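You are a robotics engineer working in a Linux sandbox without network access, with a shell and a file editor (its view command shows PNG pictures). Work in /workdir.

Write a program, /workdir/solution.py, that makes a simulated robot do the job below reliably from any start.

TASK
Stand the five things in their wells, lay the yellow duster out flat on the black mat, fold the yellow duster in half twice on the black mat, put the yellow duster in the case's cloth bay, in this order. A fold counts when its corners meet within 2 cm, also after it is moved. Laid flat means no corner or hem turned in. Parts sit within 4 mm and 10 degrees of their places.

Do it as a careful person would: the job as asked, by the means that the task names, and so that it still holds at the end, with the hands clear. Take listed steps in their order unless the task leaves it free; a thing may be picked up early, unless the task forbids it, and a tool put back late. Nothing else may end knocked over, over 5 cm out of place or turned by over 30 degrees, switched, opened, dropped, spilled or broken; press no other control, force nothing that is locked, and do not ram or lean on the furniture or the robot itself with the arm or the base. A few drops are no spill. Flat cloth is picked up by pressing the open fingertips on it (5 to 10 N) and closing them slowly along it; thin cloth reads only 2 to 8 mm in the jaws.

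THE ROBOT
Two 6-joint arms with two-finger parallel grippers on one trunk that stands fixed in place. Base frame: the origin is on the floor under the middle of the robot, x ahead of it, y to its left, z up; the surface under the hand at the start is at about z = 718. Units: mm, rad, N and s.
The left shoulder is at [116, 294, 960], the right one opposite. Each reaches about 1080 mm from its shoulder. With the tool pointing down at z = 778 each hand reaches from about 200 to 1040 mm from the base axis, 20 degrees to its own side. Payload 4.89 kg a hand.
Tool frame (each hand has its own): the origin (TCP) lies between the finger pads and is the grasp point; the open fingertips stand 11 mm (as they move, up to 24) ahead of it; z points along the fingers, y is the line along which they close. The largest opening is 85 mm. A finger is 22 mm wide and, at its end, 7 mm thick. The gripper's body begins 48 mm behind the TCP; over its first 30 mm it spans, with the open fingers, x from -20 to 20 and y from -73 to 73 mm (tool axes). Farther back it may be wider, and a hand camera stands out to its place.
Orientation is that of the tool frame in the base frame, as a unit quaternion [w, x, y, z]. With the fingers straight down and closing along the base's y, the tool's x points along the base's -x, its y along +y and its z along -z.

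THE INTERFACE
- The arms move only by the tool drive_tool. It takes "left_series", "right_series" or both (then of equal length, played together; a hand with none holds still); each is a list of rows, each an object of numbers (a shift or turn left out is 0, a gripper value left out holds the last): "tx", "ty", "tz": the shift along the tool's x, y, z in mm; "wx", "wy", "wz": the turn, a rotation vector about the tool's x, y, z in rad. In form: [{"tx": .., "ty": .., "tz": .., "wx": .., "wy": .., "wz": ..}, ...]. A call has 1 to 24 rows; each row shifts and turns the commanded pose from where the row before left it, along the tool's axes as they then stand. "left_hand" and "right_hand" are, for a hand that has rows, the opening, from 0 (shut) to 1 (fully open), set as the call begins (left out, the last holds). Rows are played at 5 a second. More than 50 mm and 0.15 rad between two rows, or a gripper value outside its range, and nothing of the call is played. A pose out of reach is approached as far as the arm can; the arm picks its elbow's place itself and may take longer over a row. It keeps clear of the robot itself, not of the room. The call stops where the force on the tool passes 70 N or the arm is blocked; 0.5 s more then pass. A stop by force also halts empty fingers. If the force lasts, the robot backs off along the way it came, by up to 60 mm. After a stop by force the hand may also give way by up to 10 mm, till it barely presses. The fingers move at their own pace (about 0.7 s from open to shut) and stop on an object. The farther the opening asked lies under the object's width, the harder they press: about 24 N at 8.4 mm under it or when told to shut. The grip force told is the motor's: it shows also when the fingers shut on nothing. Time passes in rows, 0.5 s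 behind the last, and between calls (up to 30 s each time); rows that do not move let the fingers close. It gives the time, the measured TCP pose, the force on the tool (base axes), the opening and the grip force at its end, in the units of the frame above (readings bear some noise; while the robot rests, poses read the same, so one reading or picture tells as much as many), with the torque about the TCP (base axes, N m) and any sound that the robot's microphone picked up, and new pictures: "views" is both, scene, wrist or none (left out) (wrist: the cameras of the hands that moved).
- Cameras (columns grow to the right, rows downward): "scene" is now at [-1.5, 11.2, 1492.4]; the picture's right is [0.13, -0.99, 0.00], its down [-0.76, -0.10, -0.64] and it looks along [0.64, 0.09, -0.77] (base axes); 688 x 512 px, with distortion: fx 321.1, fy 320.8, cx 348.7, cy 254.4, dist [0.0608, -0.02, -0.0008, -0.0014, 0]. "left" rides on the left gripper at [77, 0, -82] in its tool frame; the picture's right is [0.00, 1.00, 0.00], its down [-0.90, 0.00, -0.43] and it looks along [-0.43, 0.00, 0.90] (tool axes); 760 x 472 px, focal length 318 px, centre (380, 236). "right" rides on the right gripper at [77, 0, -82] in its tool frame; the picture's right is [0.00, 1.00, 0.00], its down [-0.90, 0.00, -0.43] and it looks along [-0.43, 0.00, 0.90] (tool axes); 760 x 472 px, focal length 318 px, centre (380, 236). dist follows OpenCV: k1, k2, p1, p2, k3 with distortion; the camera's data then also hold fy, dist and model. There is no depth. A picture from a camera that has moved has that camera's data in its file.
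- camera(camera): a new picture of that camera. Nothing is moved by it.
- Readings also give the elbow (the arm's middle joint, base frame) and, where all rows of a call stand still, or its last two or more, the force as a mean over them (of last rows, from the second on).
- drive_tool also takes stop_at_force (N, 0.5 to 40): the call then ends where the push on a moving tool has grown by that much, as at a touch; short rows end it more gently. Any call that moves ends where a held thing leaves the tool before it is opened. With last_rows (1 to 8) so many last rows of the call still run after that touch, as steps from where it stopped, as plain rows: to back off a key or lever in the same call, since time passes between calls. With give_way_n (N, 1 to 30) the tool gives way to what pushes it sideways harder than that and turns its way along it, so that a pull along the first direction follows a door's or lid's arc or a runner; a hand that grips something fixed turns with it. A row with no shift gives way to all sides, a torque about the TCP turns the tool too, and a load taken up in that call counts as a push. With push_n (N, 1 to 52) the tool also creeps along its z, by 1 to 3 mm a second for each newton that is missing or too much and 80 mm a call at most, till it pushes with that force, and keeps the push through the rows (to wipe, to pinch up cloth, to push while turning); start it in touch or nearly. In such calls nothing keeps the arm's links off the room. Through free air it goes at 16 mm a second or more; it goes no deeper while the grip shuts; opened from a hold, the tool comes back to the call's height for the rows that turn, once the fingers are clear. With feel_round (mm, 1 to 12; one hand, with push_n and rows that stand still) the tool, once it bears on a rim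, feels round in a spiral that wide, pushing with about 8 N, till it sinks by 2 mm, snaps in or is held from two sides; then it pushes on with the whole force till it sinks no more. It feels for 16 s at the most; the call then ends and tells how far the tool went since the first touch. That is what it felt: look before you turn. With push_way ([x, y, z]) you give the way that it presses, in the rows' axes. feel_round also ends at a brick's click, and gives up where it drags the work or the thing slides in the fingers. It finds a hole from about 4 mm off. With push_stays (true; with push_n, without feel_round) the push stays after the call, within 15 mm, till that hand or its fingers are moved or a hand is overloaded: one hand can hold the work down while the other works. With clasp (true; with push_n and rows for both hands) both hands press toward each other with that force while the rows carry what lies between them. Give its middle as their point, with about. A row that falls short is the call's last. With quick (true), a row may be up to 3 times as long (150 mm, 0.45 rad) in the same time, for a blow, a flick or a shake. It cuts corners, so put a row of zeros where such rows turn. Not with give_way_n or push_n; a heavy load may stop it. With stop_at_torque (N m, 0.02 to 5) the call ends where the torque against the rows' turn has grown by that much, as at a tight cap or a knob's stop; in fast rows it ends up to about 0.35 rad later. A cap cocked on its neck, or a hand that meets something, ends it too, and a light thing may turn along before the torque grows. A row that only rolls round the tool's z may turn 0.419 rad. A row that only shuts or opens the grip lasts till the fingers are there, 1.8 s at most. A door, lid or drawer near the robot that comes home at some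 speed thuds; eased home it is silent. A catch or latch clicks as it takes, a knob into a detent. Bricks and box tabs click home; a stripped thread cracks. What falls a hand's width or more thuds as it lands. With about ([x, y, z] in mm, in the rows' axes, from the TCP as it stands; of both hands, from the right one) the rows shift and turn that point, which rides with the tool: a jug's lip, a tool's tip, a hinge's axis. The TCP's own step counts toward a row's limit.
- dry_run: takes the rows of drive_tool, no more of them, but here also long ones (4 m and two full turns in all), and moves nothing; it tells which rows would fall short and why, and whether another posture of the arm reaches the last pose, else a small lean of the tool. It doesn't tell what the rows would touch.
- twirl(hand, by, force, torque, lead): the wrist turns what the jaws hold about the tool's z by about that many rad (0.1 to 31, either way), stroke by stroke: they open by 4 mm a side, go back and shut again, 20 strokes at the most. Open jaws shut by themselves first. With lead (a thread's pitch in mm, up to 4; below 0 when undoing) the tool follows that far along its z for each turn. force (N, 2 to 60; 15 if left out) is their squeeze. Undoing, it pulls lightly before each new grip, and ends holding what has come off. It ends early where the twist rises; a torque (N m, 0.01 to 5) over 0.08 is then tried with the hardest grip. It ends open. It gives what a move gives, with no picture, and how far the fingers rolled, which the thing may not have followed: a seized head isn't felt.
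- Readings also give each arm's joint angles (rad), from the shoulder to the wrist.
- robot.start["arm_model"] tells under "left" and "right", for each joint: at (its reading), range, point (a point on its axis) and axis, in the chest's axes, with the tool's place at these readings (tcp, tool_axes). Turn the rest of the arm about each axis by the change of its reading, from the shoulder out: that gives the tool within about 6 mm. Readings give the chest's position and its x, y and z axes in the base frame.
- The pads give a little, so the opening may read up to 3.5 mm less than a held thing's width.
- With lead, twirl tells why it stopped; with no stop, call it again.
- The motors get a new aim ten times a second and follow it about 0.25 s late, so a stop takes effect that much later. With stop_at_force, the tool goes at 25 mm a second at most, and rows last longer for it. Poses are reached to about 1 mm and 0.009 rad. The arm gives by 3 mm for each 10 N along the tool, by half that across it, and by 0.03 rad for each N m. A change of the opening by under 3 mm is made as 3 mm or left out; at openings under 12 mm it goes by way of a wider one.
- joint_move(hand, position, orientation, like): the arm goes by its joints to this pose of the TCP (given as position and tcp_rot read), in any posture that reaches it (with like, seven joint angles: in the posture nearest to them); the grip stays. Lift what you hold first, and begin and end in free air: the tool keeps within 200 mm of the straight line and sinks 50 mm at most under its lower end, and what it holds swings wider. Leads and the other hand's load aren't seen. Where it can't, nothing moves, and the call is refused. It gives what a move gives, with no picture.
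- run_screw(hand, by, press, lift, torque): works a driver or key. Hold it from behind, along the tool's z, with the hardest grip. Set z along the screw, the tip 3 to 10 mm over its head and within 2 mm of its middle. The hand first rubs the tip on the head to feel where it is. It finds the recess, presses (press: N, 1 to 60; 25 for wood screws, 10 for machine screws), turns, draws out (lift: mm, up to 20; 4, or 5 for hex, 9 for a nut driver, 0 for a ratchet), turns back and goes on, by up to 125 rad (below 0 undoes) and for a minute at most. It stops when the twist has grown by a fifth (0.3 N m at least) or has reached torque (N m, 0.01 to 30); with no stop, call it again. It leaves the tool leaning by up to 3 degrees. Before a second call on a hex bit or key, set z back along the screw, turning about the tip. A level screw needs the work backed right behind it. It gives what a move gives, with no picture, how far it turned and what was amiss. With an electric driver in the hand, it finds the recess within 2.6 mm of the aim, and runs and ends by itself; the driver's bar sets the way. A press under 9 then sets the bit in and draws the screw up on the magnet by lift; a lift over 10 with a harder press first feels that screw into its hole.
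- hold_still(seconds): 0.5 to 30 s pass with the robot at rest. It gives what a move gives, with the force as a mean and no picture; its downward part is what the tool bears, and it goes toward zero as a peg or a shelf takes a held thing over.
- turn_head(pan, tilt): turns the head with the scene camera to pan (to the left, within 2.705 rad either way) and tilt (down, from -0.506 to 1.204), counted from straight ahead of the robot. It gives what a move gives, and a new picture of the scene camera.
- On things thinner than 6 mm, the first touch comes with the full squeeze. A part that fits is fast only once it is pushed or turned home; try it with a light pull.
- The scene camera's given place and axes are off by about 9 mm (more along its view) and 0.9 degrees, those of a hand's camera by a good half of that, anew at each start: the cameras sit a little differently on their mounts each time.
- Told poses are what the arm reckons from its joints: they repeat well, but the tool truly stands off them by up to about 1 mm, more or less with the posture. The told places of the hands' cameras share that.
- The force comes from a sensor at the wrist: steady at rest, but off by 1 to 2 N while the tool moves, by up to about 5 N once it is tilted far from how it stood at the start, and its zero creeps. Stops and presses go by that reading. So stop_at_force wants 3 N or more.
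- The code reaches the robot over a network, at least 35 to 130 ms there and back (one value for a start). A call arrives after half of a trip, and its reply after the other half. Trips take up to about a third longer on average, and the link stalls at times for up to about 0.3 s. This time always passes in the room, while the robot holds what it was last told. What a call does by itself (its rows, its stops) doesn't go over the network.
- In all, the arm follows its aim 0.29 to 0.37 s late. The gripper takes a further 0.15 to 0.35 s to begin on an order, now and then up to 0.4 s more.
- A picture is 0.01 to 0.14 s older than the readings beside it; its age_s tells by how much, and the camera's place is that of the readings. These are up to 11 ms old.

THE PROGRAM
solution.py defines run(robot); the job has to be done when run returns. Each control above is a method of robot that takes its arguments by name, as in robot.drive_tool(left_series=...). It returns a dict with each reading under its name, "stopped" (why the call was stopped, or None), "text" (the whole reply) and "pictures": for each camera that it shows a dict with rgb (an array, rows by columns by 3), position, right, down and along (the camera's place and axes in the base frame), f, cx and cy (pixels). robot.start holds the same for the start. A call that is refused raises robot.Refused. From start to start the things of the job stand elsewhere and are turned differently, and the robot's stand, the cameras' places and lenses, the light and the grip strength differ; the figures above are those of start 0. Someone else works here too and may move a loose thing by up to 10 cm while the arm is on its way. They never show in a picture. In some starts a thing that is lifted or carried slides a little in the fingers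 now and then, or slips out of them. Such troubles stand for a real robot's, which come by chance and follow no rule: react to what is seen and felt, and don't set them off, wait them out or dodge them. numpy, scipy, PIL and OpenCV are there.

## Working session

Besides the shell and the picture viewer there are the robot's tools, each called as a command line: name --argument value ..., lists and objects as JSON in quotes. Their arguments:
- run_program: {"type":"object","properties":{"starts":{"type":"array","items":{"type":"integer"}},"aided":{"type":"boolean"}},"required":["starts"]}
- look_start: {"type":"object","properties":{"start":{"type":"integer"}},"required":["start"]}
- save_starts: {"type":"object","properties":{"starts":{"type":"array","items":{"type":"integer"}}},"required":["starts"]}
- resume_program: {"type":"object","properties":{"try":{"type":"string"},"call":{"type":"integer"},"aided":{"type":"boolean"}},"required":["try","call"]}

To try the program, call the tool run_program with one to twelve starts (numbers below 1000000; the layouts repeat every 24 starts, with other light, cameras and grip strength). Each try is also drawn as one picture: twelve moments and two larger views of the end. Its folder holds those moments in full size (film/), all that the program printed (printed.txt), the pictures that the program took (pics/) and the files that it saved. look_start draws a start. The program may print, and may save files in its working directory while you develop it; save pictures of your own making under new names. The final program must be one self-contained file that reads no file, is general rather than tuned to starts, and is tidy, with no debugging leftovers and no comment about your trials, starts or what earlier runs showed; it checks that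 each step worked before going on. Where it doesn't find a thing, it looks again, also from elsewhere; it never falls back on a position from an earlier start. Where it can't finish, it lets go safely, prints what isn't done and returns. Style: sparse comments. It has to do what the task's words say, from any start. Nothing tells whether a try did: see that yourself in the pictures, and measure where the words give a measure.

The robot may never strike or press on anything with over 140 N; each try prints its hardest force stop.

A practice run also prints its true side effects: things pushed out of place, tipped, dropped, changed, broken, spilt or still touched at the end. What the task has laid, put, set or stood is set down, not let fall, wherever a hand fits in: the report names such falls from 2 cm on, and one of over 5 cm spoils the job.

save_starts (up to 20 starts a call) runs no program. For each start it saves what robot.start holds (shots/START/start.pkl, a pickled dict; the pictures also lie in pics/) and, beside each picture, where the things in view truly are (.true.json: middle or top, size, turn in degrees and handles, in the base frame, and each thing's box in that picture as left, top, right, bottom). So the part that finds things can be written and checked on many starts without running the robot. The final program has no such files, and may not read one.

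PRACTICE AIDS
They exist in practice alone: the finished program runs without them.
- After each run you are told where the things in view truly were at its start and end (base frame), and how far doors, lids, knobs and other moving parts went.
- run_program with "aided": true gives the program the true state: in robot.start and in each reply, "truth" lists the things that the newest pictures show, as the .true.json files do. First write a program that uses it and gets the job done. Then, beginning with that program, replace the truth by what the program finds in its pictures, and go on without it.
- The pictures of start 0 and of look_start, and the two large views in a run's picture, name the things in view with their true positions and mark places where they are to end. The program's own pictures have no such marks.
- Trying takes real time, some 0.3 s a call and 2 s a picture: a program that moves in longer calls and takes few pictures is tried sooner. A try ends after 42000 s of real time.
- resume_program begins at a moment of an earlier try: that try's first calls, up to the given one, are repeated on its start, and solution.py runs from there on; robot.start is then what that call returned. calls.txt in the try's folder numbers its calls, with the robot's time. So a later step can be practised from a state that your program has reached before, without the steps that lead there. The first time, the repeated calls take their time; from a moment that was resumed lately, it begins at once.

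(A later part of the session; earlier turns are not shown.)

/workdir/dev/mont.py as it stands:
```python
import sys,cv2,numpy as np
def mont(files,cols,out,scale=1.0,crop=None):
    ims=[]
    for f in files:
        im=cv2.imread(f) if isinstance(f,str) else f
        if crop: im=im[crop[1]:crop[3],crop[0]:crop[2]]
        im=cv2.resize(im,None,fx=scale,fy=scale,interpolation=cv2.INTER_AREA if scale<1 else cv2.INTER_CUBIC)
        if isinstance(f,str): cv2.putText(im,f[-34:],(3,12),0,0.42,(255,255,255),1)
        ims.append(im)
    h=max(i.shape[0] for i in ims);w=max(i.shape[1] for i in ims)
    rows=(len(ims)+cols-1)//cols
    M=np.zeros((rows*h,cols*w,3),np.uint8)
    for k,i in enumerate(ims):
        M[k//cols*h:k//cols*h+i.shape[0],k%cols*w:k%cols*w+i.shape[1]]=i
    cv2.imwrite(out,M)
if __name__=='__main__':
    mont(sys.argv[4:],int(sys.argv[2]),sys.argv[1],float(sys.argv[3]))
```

run_program --starts '[5,11,13,19,3006,3008]' --aided true

```text
start 5: the program ran to its end; ended at 703 s after 318 calls; force stops 0; side effects: none; picture: runs/079_start5/film.png
truly, at the start (base frame, mm): brass slide middle [828.0, 479.0, 746.0], turned 26.0 degrees; fret paste tin middle [807.0, 389.0, 748.0], turned 176.0 degrees; pocket tuner middle [641.0, 182.0, 751.0], turned -132.0 degrees; gloss cleaner bottle middle [675.0, 233.0, 770.0], turned -123.0 degrees; string oil bottle middle [623.0, 127.0, 762.0], turned -153.0 degrees; yellow duster middle [626.0, -118.0, 735.0], its own corners [[565.0, -161.0, 717.0], [635.0, -106.0, 717.0], [752.0, -70.0, 717.0], [596.0, -171.0, 728.0]], 27% lying open; black mat top [556.0, -129.0, 716.0], turned 47.0 degrees; case's cloth bay top [831.0, 114.0, 733.0], turned -133.0 degrees; coiled lead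 middle [848.0, -534.0, 1126.0], turned -43.0 degrees; care case job board middle [836.0, 204.0, 722.0], turned -133.0 degrees
truly, at the end (base frame, mm): brass slide middle [919.0, 226.0, 770.0], turned 67.0 degrees; fret paste tin middle [968.0, 278.0, 760.0], turned 166.0 degrees; pocket tuner middle [898.0, 300.0, 763.0], turned -133.0 degrees; gloss cleaner bottle middle [1025.0, 228.0, 782.0], turned -164.0 degrees; string oil bottle middle [978.0, 175.0, 774.0], turned -82.0 degrees; yellow duster middle [834.0, 114.0, 738.0], its own corners [[726.0, 106.0, 734.0], [721.0, 114.0, 734.0], [721.0, 117.0, 734.0], [754.0, 97.0, 734.0]], 27% lying open; black mat top [556.0, -129.0, 716.0], turned 47.0 degrees; case's cloth bay top [829.0, 111.0, 733.0], turned -133.0 degrees; coiled lead middle [848.0, -534.0, 1126.0], turned -43.0 degrees; plectrum middle [635.0, 743.0, 756.0], turned -95.0 degrees; pick dish middle [647.0, 754.0, 761.0], turned 47.0 degrees; plectrum middle [653.0, 769.0, 756.0], turned -95.0 degrees; coiled lead middle [837.0, -401.0, 1276.0], turned -133.0 degrees
truly, parts that move: cassette winder crank turns from 0 (shut) to 360 (open) degrees: -0 at the start, -0 to -0 on the way, -0 at the end
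Done: the five things stand in their wells and the duster lies folded in its bay.

start 11: the program ran to its end; ended at 878 s after 372 calls; force stops 0; side effects: none; picture: runs/079_start11/film.png
truly, at the start (base frame, mm): brass slide middle [801.0, 341.0, 743.0], turned 139.0 degrees; fret paste tin middle [794.0, 245.0, 745.0], turned -162.0 degrees; pocket tuner middle [627.0, 123.0, 748.0], turned -37.0 degrees; gloss cleaner bottle middle [745.0, 301.0, 755.0], turned -143.0 degrees; string oil bottle middle [866.0, 424.0, 739.0], turned 9.0 degrees; yellow duster middle [637.0, -133.0, 729.0], its own corners [[562.0, -153.0, 713.0], [644.0, -126.0, 719.0], [787.0, -113.0, 713.0], [596.0, -231.0, 713.0]], 32% lying open; black mat top [572.0, -159.0, 713.0], turned 42.0 degrees; case's cloth bay top [865.0, 61.0, 730.0], turned -138.0 degrees; care case job board middle [878.0, 151.0, 719.0], turned -138.0 degrees; coiled lead middle [830.0, -452.0, 1273.0], turned -138.0 degrees
truly, at the end (base frame, mm): brass slide middle [966.0, 168.0, 767.0], turned 128.0 degrees; fret paste tin middle [1017.0, 215.0, 757.0], turned 98.0 degrees; pocket tuner middle [950.0, 243.0, 760.0], turned 42.0 degrees; gloss cleaner bottle middle [1070.0, 160.0, 779.0], turned -164.0 degrees; string oil bottle middle [1018.0, 112.0, 771.0], turned 173.0 degrees; yellow duster middle [868.0, 67.0, 734.0], its own corners [[763.0, 70.0, 732.0], [759.0, 71.0, 733.0], [758.0, 71.0, 735.0], [771.0, 81.0, 730.0]], 26% lying open; black mat top [572.0, -159.0, 713.0], turned 42.0 degrees; case's cloth bay top [865.0, 61.0, 730.0], turned -138.0 degrees; coiled lead middle [830.0, -586.0, 1123.0], turned -48.0 degrees; coiled lead middle [830.0, -452.0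, 1273.0], turned -138.0 degrees; plectrum middle [721.0, 705.0, 752.0], turned -100.0 degrees; pick dish middle [734.0, 715.0, 758.0], turned 42.0 degrees
truly, parts that move: cassette winder crank turns from 0 (shut) to 360 (open) degrees: -0 at the start, -0 to -0 on the way, -0 at the end
Done: the five things stand in their wells and the duster lies folded in its bay.

start 13: the program ran to its end; ended at 1261 s after 566 calls; force stops 0; side effects: none; picture: runs/079_start13/film.png
truly, at the start (base frame, mm): brass slide middle [881.0, 414.0, 756.0], turned 144.0 degrees; fret paste tin middle [726.0, 219.0, 746.0], turned 18.0 degrees; pocket tuner middle [836.0, 288.0, 749.0], turned -24.0 degrees; gloss cleaner bottle middle [769.0, 344.0, 756.0], turned -59.0 degrees; string oil bottle middle [631.0, 207.0, 748.0], turned -159.0 degrees; yellow duster middle [623.0, -138.0, 733.0], its own corners [[548.0, -189.0, 715.0], [632.0, -130.0, 715.0], [742.0, -101.0, 715.0], [592.0, -197.0, 720.0]], 28% lying open; black mat top [581.0, -145.0, 714.0], turned 44.0 degrees; case's cloth bay top [868.0, 83.0, 731.0], turned -136.0 degrees; coiled lead middle [847.0, -431.0, 1274.0], turned -136.0 degrees; plectrum middle [706.0, 722.0, 754.0], turned -98.0 degrees; pick dish middle [718.0, 733.0, 759.0], turned 44.0 degrees; plectrum middle [725.0, 747.0, 754.0], turned -98.0 degrees; coiled lead middle [851.0, -565.0, 1124.0], turned -46.0 degrees
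truly, at the end (base frame, mm): brass slide middle [964.0, 191.0, 768.0], turned 127.0 degrees; fret paste tin middle [1016.0, 241.0, 758.0], turned 38.0 degrees; pocket tuner middle [948.0, 267.0, 761.0], turned 44.0 degrees; gloss cleaner bottle middle [1070.0, 187.0, 780.0], turned -78.0 degrees; string oil bottle middle [1019.0, 139.0, 772.0], turned -170.0 degrees; yellow duster middle [580.0, -107.0, 723.0], its own corners [[755.0, -3.0, 718.0], [570.0, -140.0, 715.0], [416.0, -243.0, 715.0], [630.0, -130.0, 715.0]], 42% lying open; black mat top [581.0, -145.0, 714.0], turned 44.0 degrees; case's cloth bay top [868.0, 83.0, 731.0], turned -136.0 degrees; coiled lead middle [851.0, -565.0, 1124.0], turned -46.0 degrees; plectrum middle [706.0, 722.0, 754.0], turned -98.0 degrees; coiled lead middle [847.0, -431.0, 1274.0], turned -136.0 degrees; pick dish middle [718.0, 733.0, 759.0], turned 44.0 degrees
truly, parts that move: cassette winder crank turns from 0 (shut) to 360 (open) degrees: -0 at the start, -0 to -0 on the way, -0 at the end
Stopped: the duster won't lie flat. Not done: flatten, fold and stow the duster.

start 19: the program ran to its end; ended at 1467 s after 622 calls; force stops 0; side effects: none; picture: runs/079_start19/film.png
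truly, at the start (base frame, mm): brass slide middle [828.0, 182.0, 759.0], turned -76.0 degrees; fret paste tin middle [875.0, 287.0, 749.0], turned -55.0 degrees; pocket tuner middle [709.0, 140.0, 752.0], turned 137.0 degrees; gloss cleaner bottle middle [1013.0, 349.0, 760.0], turned -85.0 degrees; string oil bottle middle [697.0, 60.0, 763.0], turned 64.0 degrees; yellow duster middle [600.0, -179.0, 733.0], its own corners [[518.0, -243.0, 718.0], [579.0, -145.0, 718.0], [731.0, -124.0, 718.0], [604.0, -278.0, 718.0]], 32% lying open; black mat top [574.0, -197.0, 717.0], turned 39.0 degrees; case's cloth bay top [879.0, 7.0, 734.0], turned -141.0 degrees; care case job board middle [897.0, 96.0, 723.0], turned -141.0 degrees
truly, at the end (base frame, mm): brass slide middle [983.0, 107.0, 771.0], turned -56.0 degrees; fret paste tin middle [1038.0, 152.0, 761.0], turned -65.0 degrees; pocket tuner middle [972.0, 185.0, 764.0], turned 39.0 degrees; gloss cleaner bottle middle [1088.0, 94.0, 784.0], turned -145.0 degrees; string oil bottle middle [1033.0, 49.0, 775.0], turned 73.0 degrees; yellow duster middle [874.0, 10.0, 739.0], its own corners [[766.0, 12.0, 737.0], [782.0, 50.0, 737.0], [768.0, 19.0, 747.0], [769.0, 18.0, 745.0]], 27% lying open; black mat top [574.0, -197.0, 717.0], turned 39.0 degrees; case's cloth bay top [878.0, 7.0, 734.0], turned -141.0 degrees; coiled lead middle [808.0, -638.0, 1127.0], turned -51.0 degrees; coiled lead middle [815.0, -504.0, 1277.0], turned -141.0 degrees; plectrum middle [770.0, 657.0, 757.0], turned -103.0 degrees
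truly, parts that move: cassette winder crank turns from 0 (shut) to 360 (open) degrees: -0 at the start, -0 to -0 on the way, -0 at the end
Stopped: the duster won't stay folded. Not done: flatten, fold and stow the duster.

start 3006: the program ran to its end; ended at 853 s after 385 calls; force stops 0; side effects: none; picture: runs/079_start3006/film.png
truly, at the start (base frame, mm): brass slide middle [748.0, 344.0, 759.0], turned 105.0 degrees; fret paste tin middle [751.0, 439.0, 749.0], turned -124.0 degrees; pocket tuner middle [972.0, 607.0, 740.0], turned 58.0 degrees; gloss cleaner bottle middle [616.0, 314.0, 772.0], turned 50.0 degrees; string oil bottle middle [837.0, 454.0, 763.0], turned 14.0 degrees; yellow duster middle [569.0, 52.0, 736.0], its own corners [[507.0, -15.0, 718.0], [573.0, 61.0, 729.0], [674.0, 140.0, 718.0], [564.0, -18.0, 719.0]], 29% lying open; black mat top [590.0, 17.0, 717.0], turned 44.0 degrees; case's cloth bay top [874.0, 249.0, 734.0], turned -136.0 degrees
truly, at the end (base frame, mm): brass slide middle [969.0, 360.0, 771.0], turned 159.0 degrees; fret paste tin middle [1020.0, 410.0, 761.0], turned -155.0 degrees; pocket tuner middle [952.0, 434.0, 764.0], turned 44.0 degrees; gloss cleaner bottle middle [1074.0, 356.0, 784.0], turned 51.0 degrees; string oil bottle middle [1025.0, 306.0, 775.0], turned 34.0 degrees; yellow duster middle [875.0, 252.0, 738.0], its own corners [[769.0, 250.0, 735.0], [768.0, 249.0, 743.0], [770.0, 250.0, 746.0], [777.0, 260.0, 736.0]], 26% lying open; black mat top [590.0, 17.0, 717.0], turned 44.0 degrees; case's cloth bay top [874.0, 249.0, 734.0], turned -136.0 degrees; coiled lead middle [865.0, -399.0, 1127.0], turned -46.0 degrees
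truly, parts that move: cassette winder crank turns from 0 (shut) to 360 (open) degrees: -0 at the start, -0 to -0 on the way, -0 at the end
Done: the five things stand in their wells and the duster lies folded in its bay.

start 3008: the program ran to its end; ended at 587 s after 277 calls; force stops 0; side effects: none; picture: runs/079_start3008/film.png
truly, at the start (base frame, mm): brass slide middle [916.0, 573.0, 752.0], turned 122.0 degrees; fret paste tin middle [745.0, 400.0, 754.0], turned -136.0 degrees; pocket tuner middle [822.0, 425.0, 757.0], turned 30.0 degrees; gloss cleaner bottle middle [898.0, 470.0, 776.0], turned 37.0 degrees; string oil bottle middle [625.0, 233.0, 768.0], turned -177.0 degrees; yellow duster middle [650.0, -35.0, 740.0], its own corners [[575.0, -93.0, 723.0], [655.0, -34.0, 726.0], [780.0, 25.0, 723.0], [629.0, -103.0, 723.0]], 30% lying open; black mat top [618.0, -60.0, 722.0], turned 50.0 degrees; case's cloth bay top [880.0, 196.0, 739.0], turned -130.0 degrees; coiled lead middle [929.0, -450.0, 1132.0], turned -40.0 degrees; coiled lead middle [911.0, -317.0, 1282.0], turned -130.0 degrees; care case job board middle [881.0, 287.0, 728.0], turned -130.0 degrees
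truly, at the end (base frame, mm): brass slide middle [965.0, 314.0, 776.0], turned 62.0 degrees; fret paste tin middle [1011.0, 368.0, 766.0], turned -146.0 degrees; pocket tuner middle [941.0, 386.0, 769.0], turned 50.0 degrees; gloss cleaner bottle middle [1070.0, 320.0, 788.0], turned 47.0 degrees; string oil bottle middle [1026.0, 266.0, 780.0], turned -175.0 degrees; yellow duster middle [879.0, 201.0, 743.0], its own corners [[770.0, 192.0, 743.0], [775.0, 192.0, 754.0], [778.0, 198.0, 740.0], [777.0, 185.0, 740.0]], 27% lying open; black mat top [618.0, -60.0, 722.0], turned 50.0 degrees; case's cloth bay top [880.0, 196.0, 739.0], turned -130.0 degrees; plectrum middle [653.0, 815.0, 762.0], turned -92.0 degrees
truly, parts that move: cassette winder crank turns from 0 (shut) to 360 (open) degrees: -0 at the start, -0 to -0 on the way, -0 at the end
Done: the five things stand in their wells and the duster lies folded in its bay.
```

```bash
cd /workdir; dev/ct.sh '079_*'; echo; python dev/fe.py '079_*' 012; cat dev/fe.py; cat dev/z2.py; cat dev/lib.py
```

```text
079_start11:  #1:32 <2.4>N #2:36 <5.1,2.4>W #3:36 <2.4>N #4:48 <2.0,2.4>S #5:63 <2.4,2.4>S #6:98F0 s6 z6 <2.4,2.4>N #7:100F0 s5 z5 <2.7,2.7>FOLD #8:51F1 s5 M9 #9:44FN s4 M9 <3.1> aim-4.5AGAIN #10:26F2 s4 M11 #11:19FN s5 M10 <6.8>STOW #12:26F2 s4 M17 end t878/1128
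079_start13:  #1:27 <2.0>N #2:60 <2.4,2.0>W #3:91 <2.4,1.6>S #4:98FN s29 z12 <2.4,2.4>N #5:98FN s27 z8 <2.4,2.4>N #6:91FN s6 z25 <2.0,2.4>W #7:98FN s24 z7 <2.4,2.4>S #8:100F0 s9 z12 <2.8,2.4>W #9:99F0 s6 z11 <2.8,2.4>FOLD #10:51F1 s4 M16 #11:44FN s4 M16 <2.8> aim-4.5AGAIN #12:26F2 s7 M14 #13:19FN s8 M13 <4.0>STOW #14:27FN s9 M42 <3.2>N #15:32FN s14 M43 #16:27F2 s9 M43 <5.6>W #17:32FN s11 M38 #18:26F2 s9 M38 <8.4>W #19:36 <4.0>W #20:35 <2.4>N #21:37 <2.4>W #22:41 <3.2,2.4>S end t1261/1734
079_start19:  #1:31 <2.9>N #2:32 <2.3>N #3:54 <2.3,2.3>N #4:69FN s13 M208 <2.3,2.3>W #5:100F0 s5 z19PAT1 #6:100F0 s3 z12 <3.2,2.3>FOLD #7:51F1 s2 M8 #8:45FN s8 M12 #9:44FN s8 M13 <2.3> aim-7.5AGAIN #10:26FN s11 M16 <2.9,2.9>W #11:25F2 s3 M16 <2.0,8.5>W #12:26 <4.4,0.0>W #13:26 <2.3>W #14:44 <2.3,2.9>N #15:45 <2.3,2.3>N #16:77FN s12 M260 <2.3,2.3>N #17:98FN s10 z17PAT1 #18:99FN s10 z14 <2.3,2.9>W #19:99FN s12 z11 <2.3,2.3>W #20:100F0 s8 z10PAT2 #21:100F0 s4 z9 <4.4,2.9>FOLD #22:51F1 s10 M9 #23:44FN s10 M10 <3.2> aim2.5AGAIN #24:26F2 s8 M20 #25:19FN s8 M20 <10.0>STOW end t1467/1934
079_start3006:  #1:29 <3.6>N #2:31 <2.4>N #3:57 <4.1,4.8>S #4:57 <4.1,2.4>S #5:74FN s6 M210 <2.4,2.4>N #6:75FN s11 M238 <2.4,2.4>S #7:99FN s14 z3 <2.4,2.4>W #8:97F0 s7 z8PAT1 #9:98F0 s7 z8 <2.8,2.8>FOLD #10:51F1 s4 M6 #11:44FN s2 M6 <3.2> aim-3.5AGAIN #12:26F2 s4 M13 #13:19FN s4 M12 <5.6>STOW #14:26F2 s5 M16 end t852/1094
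079_start3008:  #1:30 <2.4>N #2:43 <2.4,2.4>S #3:99F0 s5 z11 <2.4,2.4>FOLD #4:51F1 s4 M6 #5:44FN s3 M8 <2.4> aim-6.5AGAIN #6:26F2 s7 M19 #7:19FN s7 M18 <4.3>STOW #8:26F2 s4 M16 end t587/732
079_start5:  #1:27 <2.0>N #2:42 <2.4,2.4>W #3:91 <2.4,2.4>N #4:99F0 s3 z2 <2.4,2.4>FOLD #5:51F1 s5 M8 #6:44FN s4 M8 <2.4> aim-0.5AGAIN #7:26F2 s6 M15 #8:19FN s7 M15 <4.1>STOW #9:26F2 s10 M39 end t703/878
11
  217 #6 F0 [311,313,312,312] 153,-211,6 -151,-215,6 -161,99,1 154,102,3 t 9
  237 #7 F0 [316,317,312,315] 162,-151,2 -153,-153,5 -155,159,0 157,164,0 t 8
  258 #8 F1 [320,160,318,159] 160,-45,3 -154,-50,7 -159,-48,0 160,-45,0 t 10
  311 #10 F2 [161,160,159,164] -96,-21,5 -102,-27,6 -99,-22,0 -96,-26,10 t 17
  361 #12 F2 [163,158,164,158] -294,-43,19 -292,-46,20 -291,-47,22 -308,-46,17 t 37
13
  244 #8 F0 [318,311,315,313] -155,-211,2 -148,96,12 159,104,2 158,-207,3 t 14
  263 #9 F0 [309,319,313,311] 149,-160,2 -157,-152,11 -167,148,6 145,156,2 t 17
  284 #10 F1 [318,160,318,157] 160,-44,5 -147,-43,14 -157,-46,2 160,-41,4 t 14
  337 #12 F2 [160,158,161,164] -96,-18,11 -104,-30,10 -104,-25,2 -97,-28,10 t 21
  424 #16 F2 [166,158,168,164] -281,-29,19 -300,-38,21 -292,-50,28 -322,-42,19 t 45
  469 #18 F2 [165,160,170,154] -288,-44,19 -305,-55,19 -297,-64,25 -325,-55,19 t 42
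19
  183 #5 F0 [315,316,316,311] 150,157,0 -165,145,19 -165,-156,0 149,-156,7 t 19
  196 #6 F0 [315,315,317,314] 150,157,0 -166,153,12 -165,-156,0 149,-156,7 t 14
  217 #7 F1 [319,159,318,158] 165,-44,0 -154,-49,0 -154,-50,2 161,-46,7 t 10
  307 #11 F2 [155,158,158,157] -82,-26,8 -93,-23,0 -95,-23,2 -83,-26,6 t 26
  487 #20 F0 [314,313,318,313] 147,-162,7 144,150,10 -168,150,7 -161,-156,0 t 15
  506 #21 F0 [316,313,318,314] 147,-162,7 144,150,9 -168,150,7 -165,-161,0 t 13
  527 #22 F1 [319,158,320,157] 163,-45,8 158,-46,0 -159,-46,0 -152,-48,1 t 16
  580 #24 F2 [161,159,158,164] -79,-22,6 -75,-36,19 -78,-30,0 -81,-37,1 t 25
3006
  241 #8 F0 [309,314,310,307] 145,-152,1 -162,-142,7 -159,160,8 152,157,1 t 19
  254 #9 F0 [315,314,308,308] 145,-152,1 -170,-145,1 -160,160,8 152,157,1 t 16
  275 #10 F1 [317,159,319,159] 157,-50,11 -158,-51,7 -158,-47,4 155,-46,9 t 11
  325 #12 F2 [165,161,162,157] -6,-53,7 1,-57,4 1,-53,2 6,-48,7 t 21
  374 #14 F2 [164,157,160,160] -291,-41,18 -290,-41,26 -292,-41,29 -304,-43,19 t 36
3008
  146 #3 F0 [313,314,314,311] -155,-180,1 -148,126,11 162,128,1 156,-183,1 t 11
  167 #4 F1 [320,158,318,160] -158,-52,2 -154,-51,1 164,-44,1 157,-44,2 t 11
  217 #6 F2 [164,161,165,159] -3,-61,2 -1,-60,1 -15,-56,11 -16,-53,10 t 19
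  266 #8 F2 [163,161,163,158] -291,-49,21 -295,-46,32 -301,-47,18 -291,-40,18 t 35
5
  183 #4 F0 [314,317,312,313] 160,-149,1 -154,-152,2 -158,163,1 150,166,1 t 9
  204 #5 F1 [320,161,316,158] 160,-47,3 -155,-47,3 -161,-42,1 156,-41,1 t 14
  257 #7 F2 [161,158,161,164] -160,-20,3 -168,-30,3 -164,-26,1 -154,-28,8 t 17
  307 #9 F2 [163,164,166,160] -288,-39,18 -290,-48,18 -292,-50,18 -301,-12,18 t 53
import sys,re,ast,glob,numpy as np
for d in sorted(glob.glob('/workdir/runs/'+sys.argv[1])):
  print(d.split('start')[1])
  for l in open(d+'/trace.txt'):
    p=l.split(None,2)[2].strip()
    if p.startswith('cloth'):
        m=re.match(r'cloth (\d+) (\S+) area (\S+) stray (\S+) (\[.*?\]) (.*)',p);T=ast.literal_eval(m[6])
        if T and m[2] in sys.argv[2]: print(' ',l.split()[0],'#'+m[1],'F'+m[2],m[5].replace(' ',''),str(T[0]).replace(' ','').replace('],[',' ')[2:-2],'t',T[2])
exec(open('/workdir/dev/lib.py').read())
# z2.py cols scale half run:k ...
cols,k,half=int(sys.argv[1]),float(sys.argv[2]),int(sys.argv[3]);ims=[]
for a in sys.argv[4:]:
    run,n=a.split(':');run=run.replace('_','_start')
    for name,V,F,white,T in logs2(run):
        if name==a:
            C=F.to_local(T['own_corners']);m=F.to_local(T['centre']);v=V()[min(1,len(V())-1)]
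            t=np.arange(-half,half,1/k);im=v.sample(v.rgb.astype(np.float32),F.grid(m[0]+t,m[1]-t,5))
            im=np.uint8(np.clip((im-60)*255/(np.percentile(im[...,0],99)-60),0,255))[...,::-1].copy()
            for i,c in enumerate(C):
                u=(int((c[0]-m[0]+half)*k),int((m[1]-c[1]+half)*k));cv2.circle(im,u,3,[(0,0,255),(255,0,0),(255,0,255),(255,255,0)][i],-1)
            cv2.putText(im,a+' z'+str(C[:,2].round().astype(int)),(3,13),0,.45,(255,255,255));ims.append(im)
while len(ims)%cols: ims.append(ims[0]*0)
cv2.imwrite('/workdir/dev/m1.png',np.vstack([np.hstack(ims[i:i+cols]) for i in range(0,len(ims),cols)]))
import glob,pickle,json,sys,time,os
sys.path.insert(0,'/workdir/dev')
from mont import mont
SRC=''.join(open(f).read() for f in sorted(glob.glob('/workdir/src/[a-w]_*.py')))
open('/tmp/_src.py','w').write(SRC)
exec(compile(SRC,'/tmp/_src.py','exec'))
np.set_printoptions(suppress=True,precision=2,linewidth=170)
STARTS=sorted(int(os.path.basename(d)) for d in glob.glob('/workdir/shots/*'))
def start(n): return pickle.load(open(f'/workdir/shots/{n}/start.pkl','rb'))
def truth(n):
    T={}
    for f in glob.glob(f'/workdir/shots/{n}/pics/*.true.json'):
        for t in json.load(open(f))['things']: T[t['name']]=t
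    return T
def true_frame(T):
    m=T["case's cloth bay"];return Frame(np.array(m['top'])-UP*17,np.radians(m['yaw']))

def tool_of(r,h):
    w,x,y,z=r[h+'_tcp_rot'];return np.array(r[h+'_position']),Rotation.from_quat([x,y,z,w]).as_matrix()
def logs(pat,cal=False):
    for d in sorted(glob.glob('/workdir/runs/'+pat),key=lambda d:int(d.split('start')[1])):
        if not os.path.exists(d+'/log.pkl'): continue
        L=pickle.load(open(d+'/log.pkl','rb'));T={}
        for r in L:
            for t in r.get('truth',[]): T[t['name']]=t
        V=[View(p,np.zeros(6),tool_of(r,c),r[c+'_width']) for r in L[1:] for c,p in r['pictures'].items()]
        if not cal: yield d,V,T;continue
        m,m2,o,y=pickle.load(open(d+'/cal.pkl','rb'))
        for i,v in enumerate(V): v.remount(m2 if i<2 else m)
        yield d,V,T,Frame(o,y)
def survey(V,n):
    class R: pass
    r=R();r.start=start(n);w=Worker(r);w.find_bench();F=w.bench
    L=V[2:];Rr=V[:2]
    s,F=match_sketch(L[0],F,(-70,0),(215,140),FOAM_TOP,70,np.radians(np.arange(-5,5.1)),3);S=[(L[0],F,(-70,0,FOAM_TOP))];sc=[s]
    for v in L[1:4]:
        s,f=match_sketch(v,F,(-170,0),(110,135),FOAM_TOP,40,np.radians(np.arange(-3,3.1)),2);sc.append(s);S.append((v,f,(-170,0,FOAM_TOP)))
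    def mm(v):
        s,f=match_sketch(v,F,MAT[:2],(235,235),0,40,np.radians(np.arange(-3,3.1)),3);sc.append(s);return (v,f,MAT)
    S.append(mm(L[4]))
    m,F=calibrate(S,F)
    m2,_=calibrate([mm(v) for v in Rr],F,True)
    return m,m2,F,np.array(sc)
NAMES={'cleaner':'gloss cleaner bottle','oil':'string oil bottle','tuner':'pocket tuner','tin':'fret paste tin','slide':'brass slide'}
def draw(v,th,size=110,k=2):
    c=v.project(th.middle);im=cv2.resize(cv2.getRectSubPix(v.rgb[...,::-1].copy(),(size,size),tuple(map(float,np.clip(c,0,2000)))),None,fx=k,fy=k,interpolation=cv2.INTER_CUBIC)
    for u in v.project(th.outline(v.place,3)[0]):
        q=np.int32(((u-c+size/2)*k-.5).round())
        if 0<=q.min() and q.max()<len(im): im[q[1],q[0]]=255,255,0
    return im

def logs2(pat):
    for d in sorted(glob.glob('/workdir/runs/'+pat),key=lambda d:(d.split('_start')[0],int(d.split('start')[1]))):
        if not os.path.exists(d+'/log2.pkl'): continue
        D=pickle.load(open(d+'/log2.pkl','rb'));F=Frame(*D['bench'])
        for k in sorted({r.get('k',0) for r in D['log']}-{0}):
            rs=[r for r in D['log'] if r.get('k')==k];T={t['name']:t for r in rs for t in r.get('truth',[])}
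            yield d.split('/')[-1].replace('start','')+':%g'%k,lambda rs=rs:[View(p,D['mount'][c],tool_of(r,c),r[c+'_width']) for r in rs for c,p in r['pictures'].items() if c!='scene'][-3:],F,D['white'],T.get('yellow duster')
def offline(run,k):
    D=pickle.load(open('/workdir/runs/%s/log2.pkl'%run,'rb'))
    class R: pass
    r=R();r.start=D['start'];w=Folder(r);w.bench=w.case=Frame(*D['bench']);w.mount=D['mount'];w.white=D['white'];w.hand=D['hand'];w.idle=HANDS[w.hand=='left']
    rs=[r for r in D['log'] if r.get('k')==k];w.reading=rs[-1]
    return w,[View(p,D['mount'][c],tool_of(r,c),r[c+'_width']) for r in rs for c,p in r['pictures'].items() if c!='scene'][-3:]
```

```bash
cd /workdir; python dev/z2.py 3 1.9 110 079_13:12 079_13:13 079_13:14 079_5:7 079_5:8 079_5:9 079_11:10 079_11:11 079_11:12; for s in 13 5 19; do grep -n -A8 "^[0-9]* t[0-9/]* cloth .* 2 area" runs/079_start$s/trace.txt | cut -c1-200 | head -9; done
```

```text
77:337 t768/1019 cloth 12 2 area 0.263 stray 6.7 [160, 158, 161, 164] ([[-96, -18, 11], [-104, -30, 10], [-104, -25, 2], [-97, -28, 10]], 0.27, 21, [10.0, 14.4])
78-365 t822/1087 cloth 13 None area 0.193 stray 8.0 [157, 116, 164, 120] ([[-95, -116, 11], [-103, -126, 10], [-101, -121, 2], [-96, -125, 10]], 0.26, 13, [9.9, 13.2])
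79-373 t836/1109 pinch [('l', [-27, -271, 22], 4.0)]
80-373 t836/1109 carry splay -90 11
81-375 t847/1160 carry [('l', [-420, 29, 61], 50)]
82-377 t850/1169 fold stow
83-387 t866/1181 cloth 14 None area 0.277 stray 8.8 [178, 164, 161, 159] ([[-288, -27, 19], [-290, -39, 19], [-291, -46, 25], [-328, -42, 19]], 0.28, 47, [38.3, 42.5])
84-401 t898/1221 pinch [('r', [-296, -11, 46], 3.2)]
85-403 t901/1236 draw 90 1
73:257 t586/737 cloth 7 2 area 0.263 stray 6.2 [161, 158, 161, 164] ([[-160, -20, 3], [-168, -30, 3], [-164, -26, 1], [-154, -28, 8]], 0.26, 17, [11.2, 15.3])
74-285 t640/787 cloth 8 None area 0.197 stray 7.1 [158, 120, 163, 121] ([[-180, -112, 3], [-188, -123, 3], [-183, -119, 1], [-174, -120, 8]], 0.26, 12, [10.3, 14.8])
75-293 t655/807 pinch [('l', [-108, -270, 22], 4.1)]
76-293 t655/807 carry splay -90 11
77-295 t664/848 carry [('l', [-418, 29, 62], 50)]
78-297 t668/856 fold stow
79:307 t684/867 cloth 9 2 area 0.269 stray 9.6 [163, 164, 166, 160] ([[-288, -39, 18], [-290, -48, 18], [-292, -50, 18], [-301, -12, 18]], 0.27, 53, [29.4, 38.6])
80-318 t703/878 end
67:307 t698/834 cloth 11 2 area 0.251 stray 3.1 [155, 158, 158, 157] ([[-82, -26, 8], [-93, -23, 0], [-95, -23, 2], [-83, -26, 6]], 0.26, 26, [3.0, 15.5])
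68-322 t730/867 pinch [('l', [-66, -29, 29], 2.0), ('r', [36, -28, 28], 8.5)]
69-324 t741/912 carry [('l', [-166, -51, 45], 24), ('r', [-165, 51, 45], 24)]
70-326 t744/920 draw 180 1
71-337 t768/935 cloth 12 None area 0.263 stray 21.7 [177, 161, 171, 145] ([[-174, -58, 10], [-45, 114, 16], [-142, 75, 0], [-130, 22, 0]], 0.26, 34, [106.0, 215.2])
72-342 t781/962 pinch [('l', [-170, 84, 30], 4.4), ('r', [-73, 105, 29], 0.0)]
73-344 t786/975 draw 180 1
74-355 t808/990 cloth 13 None area 0.268 stray 17.3 [174, 158, 179, 147] ([[-176, -59, 10], [-43, 119, 14], [-141, 83, 0], [-138, 23, 0]], 0.27, 30, [105.0, 222.2])
75-360 t826/1013 pinch [('r', [-145, -45, 25], 2.3)]
```

View /workdir/dev/m1.png

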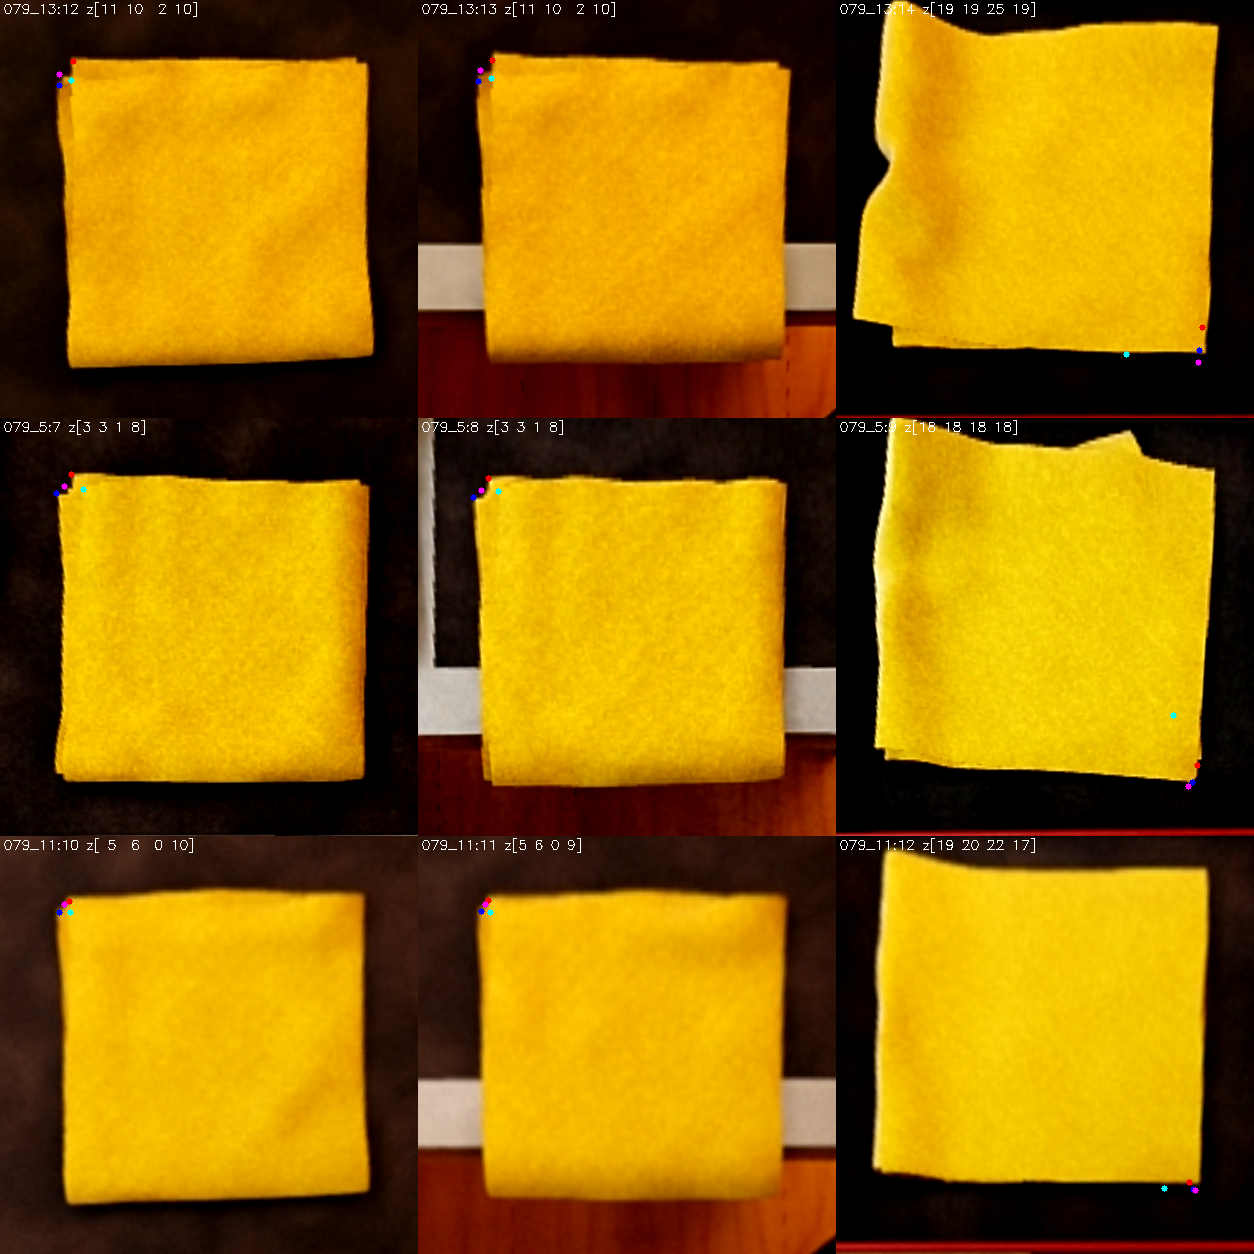

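```bash
cd /workdir && grep -n "^[A-Z_, ]* = " src/[b-g]_*.py | cut -c1-170; cat src/x_h.py src/x_e.py; ls runs/079_start5/film; cat runs/079_start5/calls.txt | sed -n 286,298p | cut -c1-150
```

```text
src/c_space.py:6:MAT, MAT_HALF = np.array([365.6, -31.6, 0.0]), 210.0
src/c_space.py:7:BOARD_TOP, BAY_FLOOR, WELL_FLOOR, FOAM_TOP = 12.0, 17.0, 24.0, 42.5
src/c_space.py:8:RIM, RIM_HALF = (-68.5, 0.2, 44.5, (374.4, 223.3)), 0.9
src/c_space.py:9:TABLE = (-604, 588, -278, 620, -60, 0)
src/c_space.py:10:BOARD = (-280, 140, -239, 121, 0, BOARD_TOP)
src/c_space.py:11:CASE = (-258, 121, -115, 115, 0, BAY_FLOOR)
src/c_space.py:12:BAY = (-113, 113, -109, 109)
src/c_space.py:13:WALLS = [(-258, -113, -115, 115, 0, 44), (113, 121, -115, 115, 0, 44),
src/c_space.py:15:KEEP_OUT = [(270, 480, 335, 620, 0, 1500), (-1200, -215, -1200, -298, -60, 48), (-1200, -330, -1200, -300, 0, 110)]
src/c_space.py:16:TRUNK = [(-300, 150, -400, 400, 0, 810), (-300, 75, -130, 130, 0, 1600)]
src/c_space.py:17:WELLS = {"tin": (-215.4, -12.3, 52.8), "tuner": (-184.3, -78.1, 43.1, 25.1), "slide": (-144.6, -12.1, 24.9),
src/d_things.py:5:SIZES = {"cleaner": (38, 38, 85), "oil": (29, 29, 68), "tuner": (42, 24, 46), "tin": (52, 52, 40),
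src/d_things.py:8:PROFILES = {"cleaner": [[(19, 1.5), (19, 68.5), (17.5, 70.5)], [(10, 70.5), (10, 85.5)]],
src/d_things.py:12:TOP_RINGS = {"tin": 23.2, "slide": 9.3}
src/e_cloth.py:5:SIDE = 315.0
src/e_cloth.py:7:MARGIN = 30
src/f_job.py:5:OVERVIEWS = [((-70, -160, 30), 400, np.pi / 2), ((-20, -180, 30), 340, np.pi / 2 + 0.65, 0.15),
src/g_pack.py:5:WELL_VIEWS = [((-170, 0, 60), 270, 2.9), ((-170, 0, 60), 270, 1.7)]
src/g_pack.py:7:GRIP_LEVEL = {"tin": 21.5, "cleaner": 42, "oil": 31, "slide": 33, "tuner": 24}
def corners(w):
    r=w.robot.camera(camera='left');w.im=r['pictures']['left']['rgb'];return w.bench.to_local(w.robot.T['yellow duster']['own_corners'])
def press(w,h,spot,rot,o,push):
    p=w.bench.to_room(at_height(spot,tip_reach(o)+3))
    w.travel(h,p+UP*40,rot,grip=o);w.follow({h:[(p+UP*12,rot),(p+UP*5,rot),(p+UP*2,rot)]},step=20);w.jaws({h:o},rows=4,push_n=push)
def up(w,h): w.move(h,w.pose(h)[0]+UP*50,step=15)
IM=[]
def shot(w,tag):
    im=w.im[170:400,240:520,::-1].copy();cv2.putText(im,tag,(3,13),0,.45,(255,255,255));IM.append(im)
def sheet(cols):
    while len(IM)%cols: IM.append(IM[0]*0)
    cv2.imwrite('/workdir/dev/m1.png',np.vstack([np.hstack(IM[i:i+cols]) for i in range(0,len(IM),cols)]))
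import os
def job():
    q=open('/workdir/dev/which').read().strip().split('\n');open('/workdir/dev/which','w').write('\n'.join(q[1:]));print(q[0]);run,rest=q[0].split(None,1);return run,eval(rest)
IM=pickle.load(open('/workdir/dev/shots.pkl','rb')) if os.path.exists('/workdir/dev/shots.pkl') else []
def shot(w,tag,box=(195,345,280,480)):
    im=cv2.resize(w.im[box[0]:box[1],box[2]:box[3],::-1],(200,150),interpolation=cv2.INTER_AREA);cv2.putText(im,tag,(3,13),0,.45,(255,255,255));IM.append(im)
def sheet(cols):
    pickle.dump(IM,open('/workdir/dev/shots.pkl','wb'))
    while len(IM)%cols: IM.append(IM[0]*0)
    cv2.imwrite('/workdir/dev/m1.png',np.vstack([np.hstack(IM[i:i+cols]) for i in range(0,len(IM),cols)]))
def result(w,mid):
    w.park('right');w.look_from('left',mid,230,np.pi/2+.6,0.2);C=corners(w);shot(w,'M%.0f'%mis(C)[1],(56,416,140,620));print('END',r0(C),mis(C))
def slide(w,frm,a0,to,a1,o=60):
    h='left';press(w,h,frm,facing(w.bench.yaw+a0),o,6);z=w.pose(h)[0][2]
    w.move(h,at_height(w.bench.to_room(to),z),facing(w.bench.yaw+a1),step=12,swing=.1,push_n=6);up(w,h)
def tip_pose(w,x,y,z,lean,splay,side,roll,o=0):
    rot=turn(UP*(w.bench.yaw+np.pi/2))@turn([lean,0,0])@turn([0,splay*side,0])@facing(np.pi*roll)
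    n=w.bench.axes@[-np.cos(lean),0,np.sin(lean)]
    return w.bench.to_room([x,y,z])-rot[:,2]*tip_reach(o)+n*o/2,rot
def flip_paths(w,y,rows,inset=24):
    ob=w.obstacles();best=(-99,None)
    def opts(h,side):
        for splay,roll in itertools.product((0.35,0.5,0.65),(0,1)):
            P=[tip_pose(w,x,y+side*(79-inset),z,l,splay,side,roll,o) for x,z,l,o in rows];Q=[w.chain[h].solve(*p,margin=.05) for p in P]
            if all(q is not None and q[2]>.25 for q in Q) and np.abs(np.diff(Q,axis=0)).max()<1.5:
                B=[w.balls(h,*p,q,hand_balls(r[3])) for p,q,r in zip(P,Q,rows)]
                yield P,B,(splay,roll)
    for a,b in itertools.product(opts('left',-1),opts('right',1)):
        g=min(gap_between(*x) for x in zip(a[1],b[1]))
        if min(g,50)-10*(a[2][0]+b[2][0])>best[0]: best=(min(g,50)-10*(a[2][0]+b[2][0]),dict(left=a[0],right=b[0]),a[2],b[2],round(g))
    return best
def iron(w,spot,ang,steps=(25,42,56,68),push=4,h='left'):
    P=next(w.paths([(*spot[:2],27,ang+np.pi/2,0,0)]*2));h=list(P)[0]
    w.press(P,0)
    for o in steps: w.jaws({h:o},rows=3,push_n=push)
    up(w,h)
def close(w,i,tag):
    C=corners(w);v=w.look_from('left',at_height(C[i],0),170,bearing(C[i]-C.mean(0))+np.pi/2,0.5) or w.look_from('left',at_height(C[i],0),170,bearing(C[i]-C.mean(0))-np.pi/2,0.3)
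    C=corners(w);shot(w,tag+' z%.0f'%C[i,2],(120,330,240,520));print(tag,r0(C[i]),end='; ')
def stroke(w,c,u,pin,z=3.5,push=0):
    for hs,ya,yb in itertools.product((HANDS,HANDS[::-1]),(0,1,2,3),(1,-1)):
        a=(w.bench.to_room(at_height(pin,24)),facing(ya*np.pi/2));ub=w.bench.axes@u
        rot=turn(np.cross(UP,ub)*.2)@facing(bearing(ub)+yb*np.pi/2);B=[(w.bench.to_room(at_height(c+u*d,hh))-rot[:,2]*24,rot) for d,hh in((-40,50),(-40,z+1.4),(8,z+1.4),(30,z+1.4),(30,50))]
        qa=w.chain[hs[1]].solve(*a);qb=[w.chain[hs[0]].solve(*b) for b in B]
        if qa is not None and all(q is not None for q in qb) and gap_between(w.balls(hs[1],*a,qa,hand_balls(60)),w.balls(hs[0],*B[1],qb[1],hand_balls(0)))>40: break
    else: print('no reach');return
    w.send({hs[1]:(a[0]+UP*50,a[1]),hs[0]:B[0]},60);w.jaws({hs[0]:0})
    w.follow({hs[1]:[(a[0]+UP*6,a[1]),a,a]},step=15);w.jaws({hs[1]:60},rows=3,push_n=8,push_stays=True)
    w.follow({hs[0]:B[1:3]},step=10)
    if push: w.jaws({hs[0]:0},rows=10,push_n=push)
    print('under',r0(corners(w)),w.force(hs[0]));w.follow({hs[0]:B[3:]},step=10);up(w,hs[1]);w.send({})
def pat(w,c,u,push=5,rows=((-22,12),(3,10),(8,4))):
    c=at_height(c,0);P=next(w.paths([(*(c+u*d)[:2],z+24.2,bearing(u)+np.pi/2,0,0) for d,z in((rows[0][0],60),*rows)]));h=list(P)[0]
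    w.send({h:P[h][0]},0);w.follow({h:[q for q in P[h] for _ in(0,1)]},step=8);print('over',r0(corners(w)),end=' ');w.jaws({h:0},rows=4,push_n=push);print('under',r0(corners(w)));up(w,h);w.send({})
def run(robot):
    run,steps=job();R,w=boot(robot,run);trace_cloth(w)
    def pic(tag,box=(130,400,200,560)): C=corners(w);shot(w,tag,box);R.say('carry',tag,r0(C-MAT))
    trace(w,'clamp',lambda *a:pic('clamp'));trace(w,'carry',lambda *a:pic('carry',(0,472,65,695)))
    try:
        for name,*a in steps:
            if name=='set': globals().update(a[0]);continue
            mid=lambda:(corners(w),w.bench.to_local(R.T['yellow duster']['centre']))[1]
            if name=='xpat': c=corners(w).mean(0);pat(w,c,unit(at_height(c-mid(),0)),5,((-30,25),(-10,12),(-8,8)))
            else: getattr(w,name)(w.find_cloth(),*a)
            result(w,mid())
    except Trouble as e: print(e)
    sheet(6);print(''.join(l.split(None,2)[2] for l in open('trace.txt') if 'carry [' not in l and ' cloth ' not in l).replace(', ',','))
00_0s.png
01_25s.png
02_72s.png
03_101s.png
04_129s.png
05_164s.png
06_212s.png
07_269s.png
08_373s.png
09_469s.png
10_580s.png
11_703s.png
286 643.8 s drive_tool
287 645.2 s drive_tool
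288 647.1 s drive_tool
289 648.5 s drive_tool
290 650.3 s drive_tool
291 651.6 s drive_tool
292 653.4 s drive_tool
293 654.6 s drive_tool
294 660.0 s drive_tool
295 664.3 s drive_tool
296 666.3 s drive_tool
297 667.6 s drive_tool
298 668.4 s drive_tool
```

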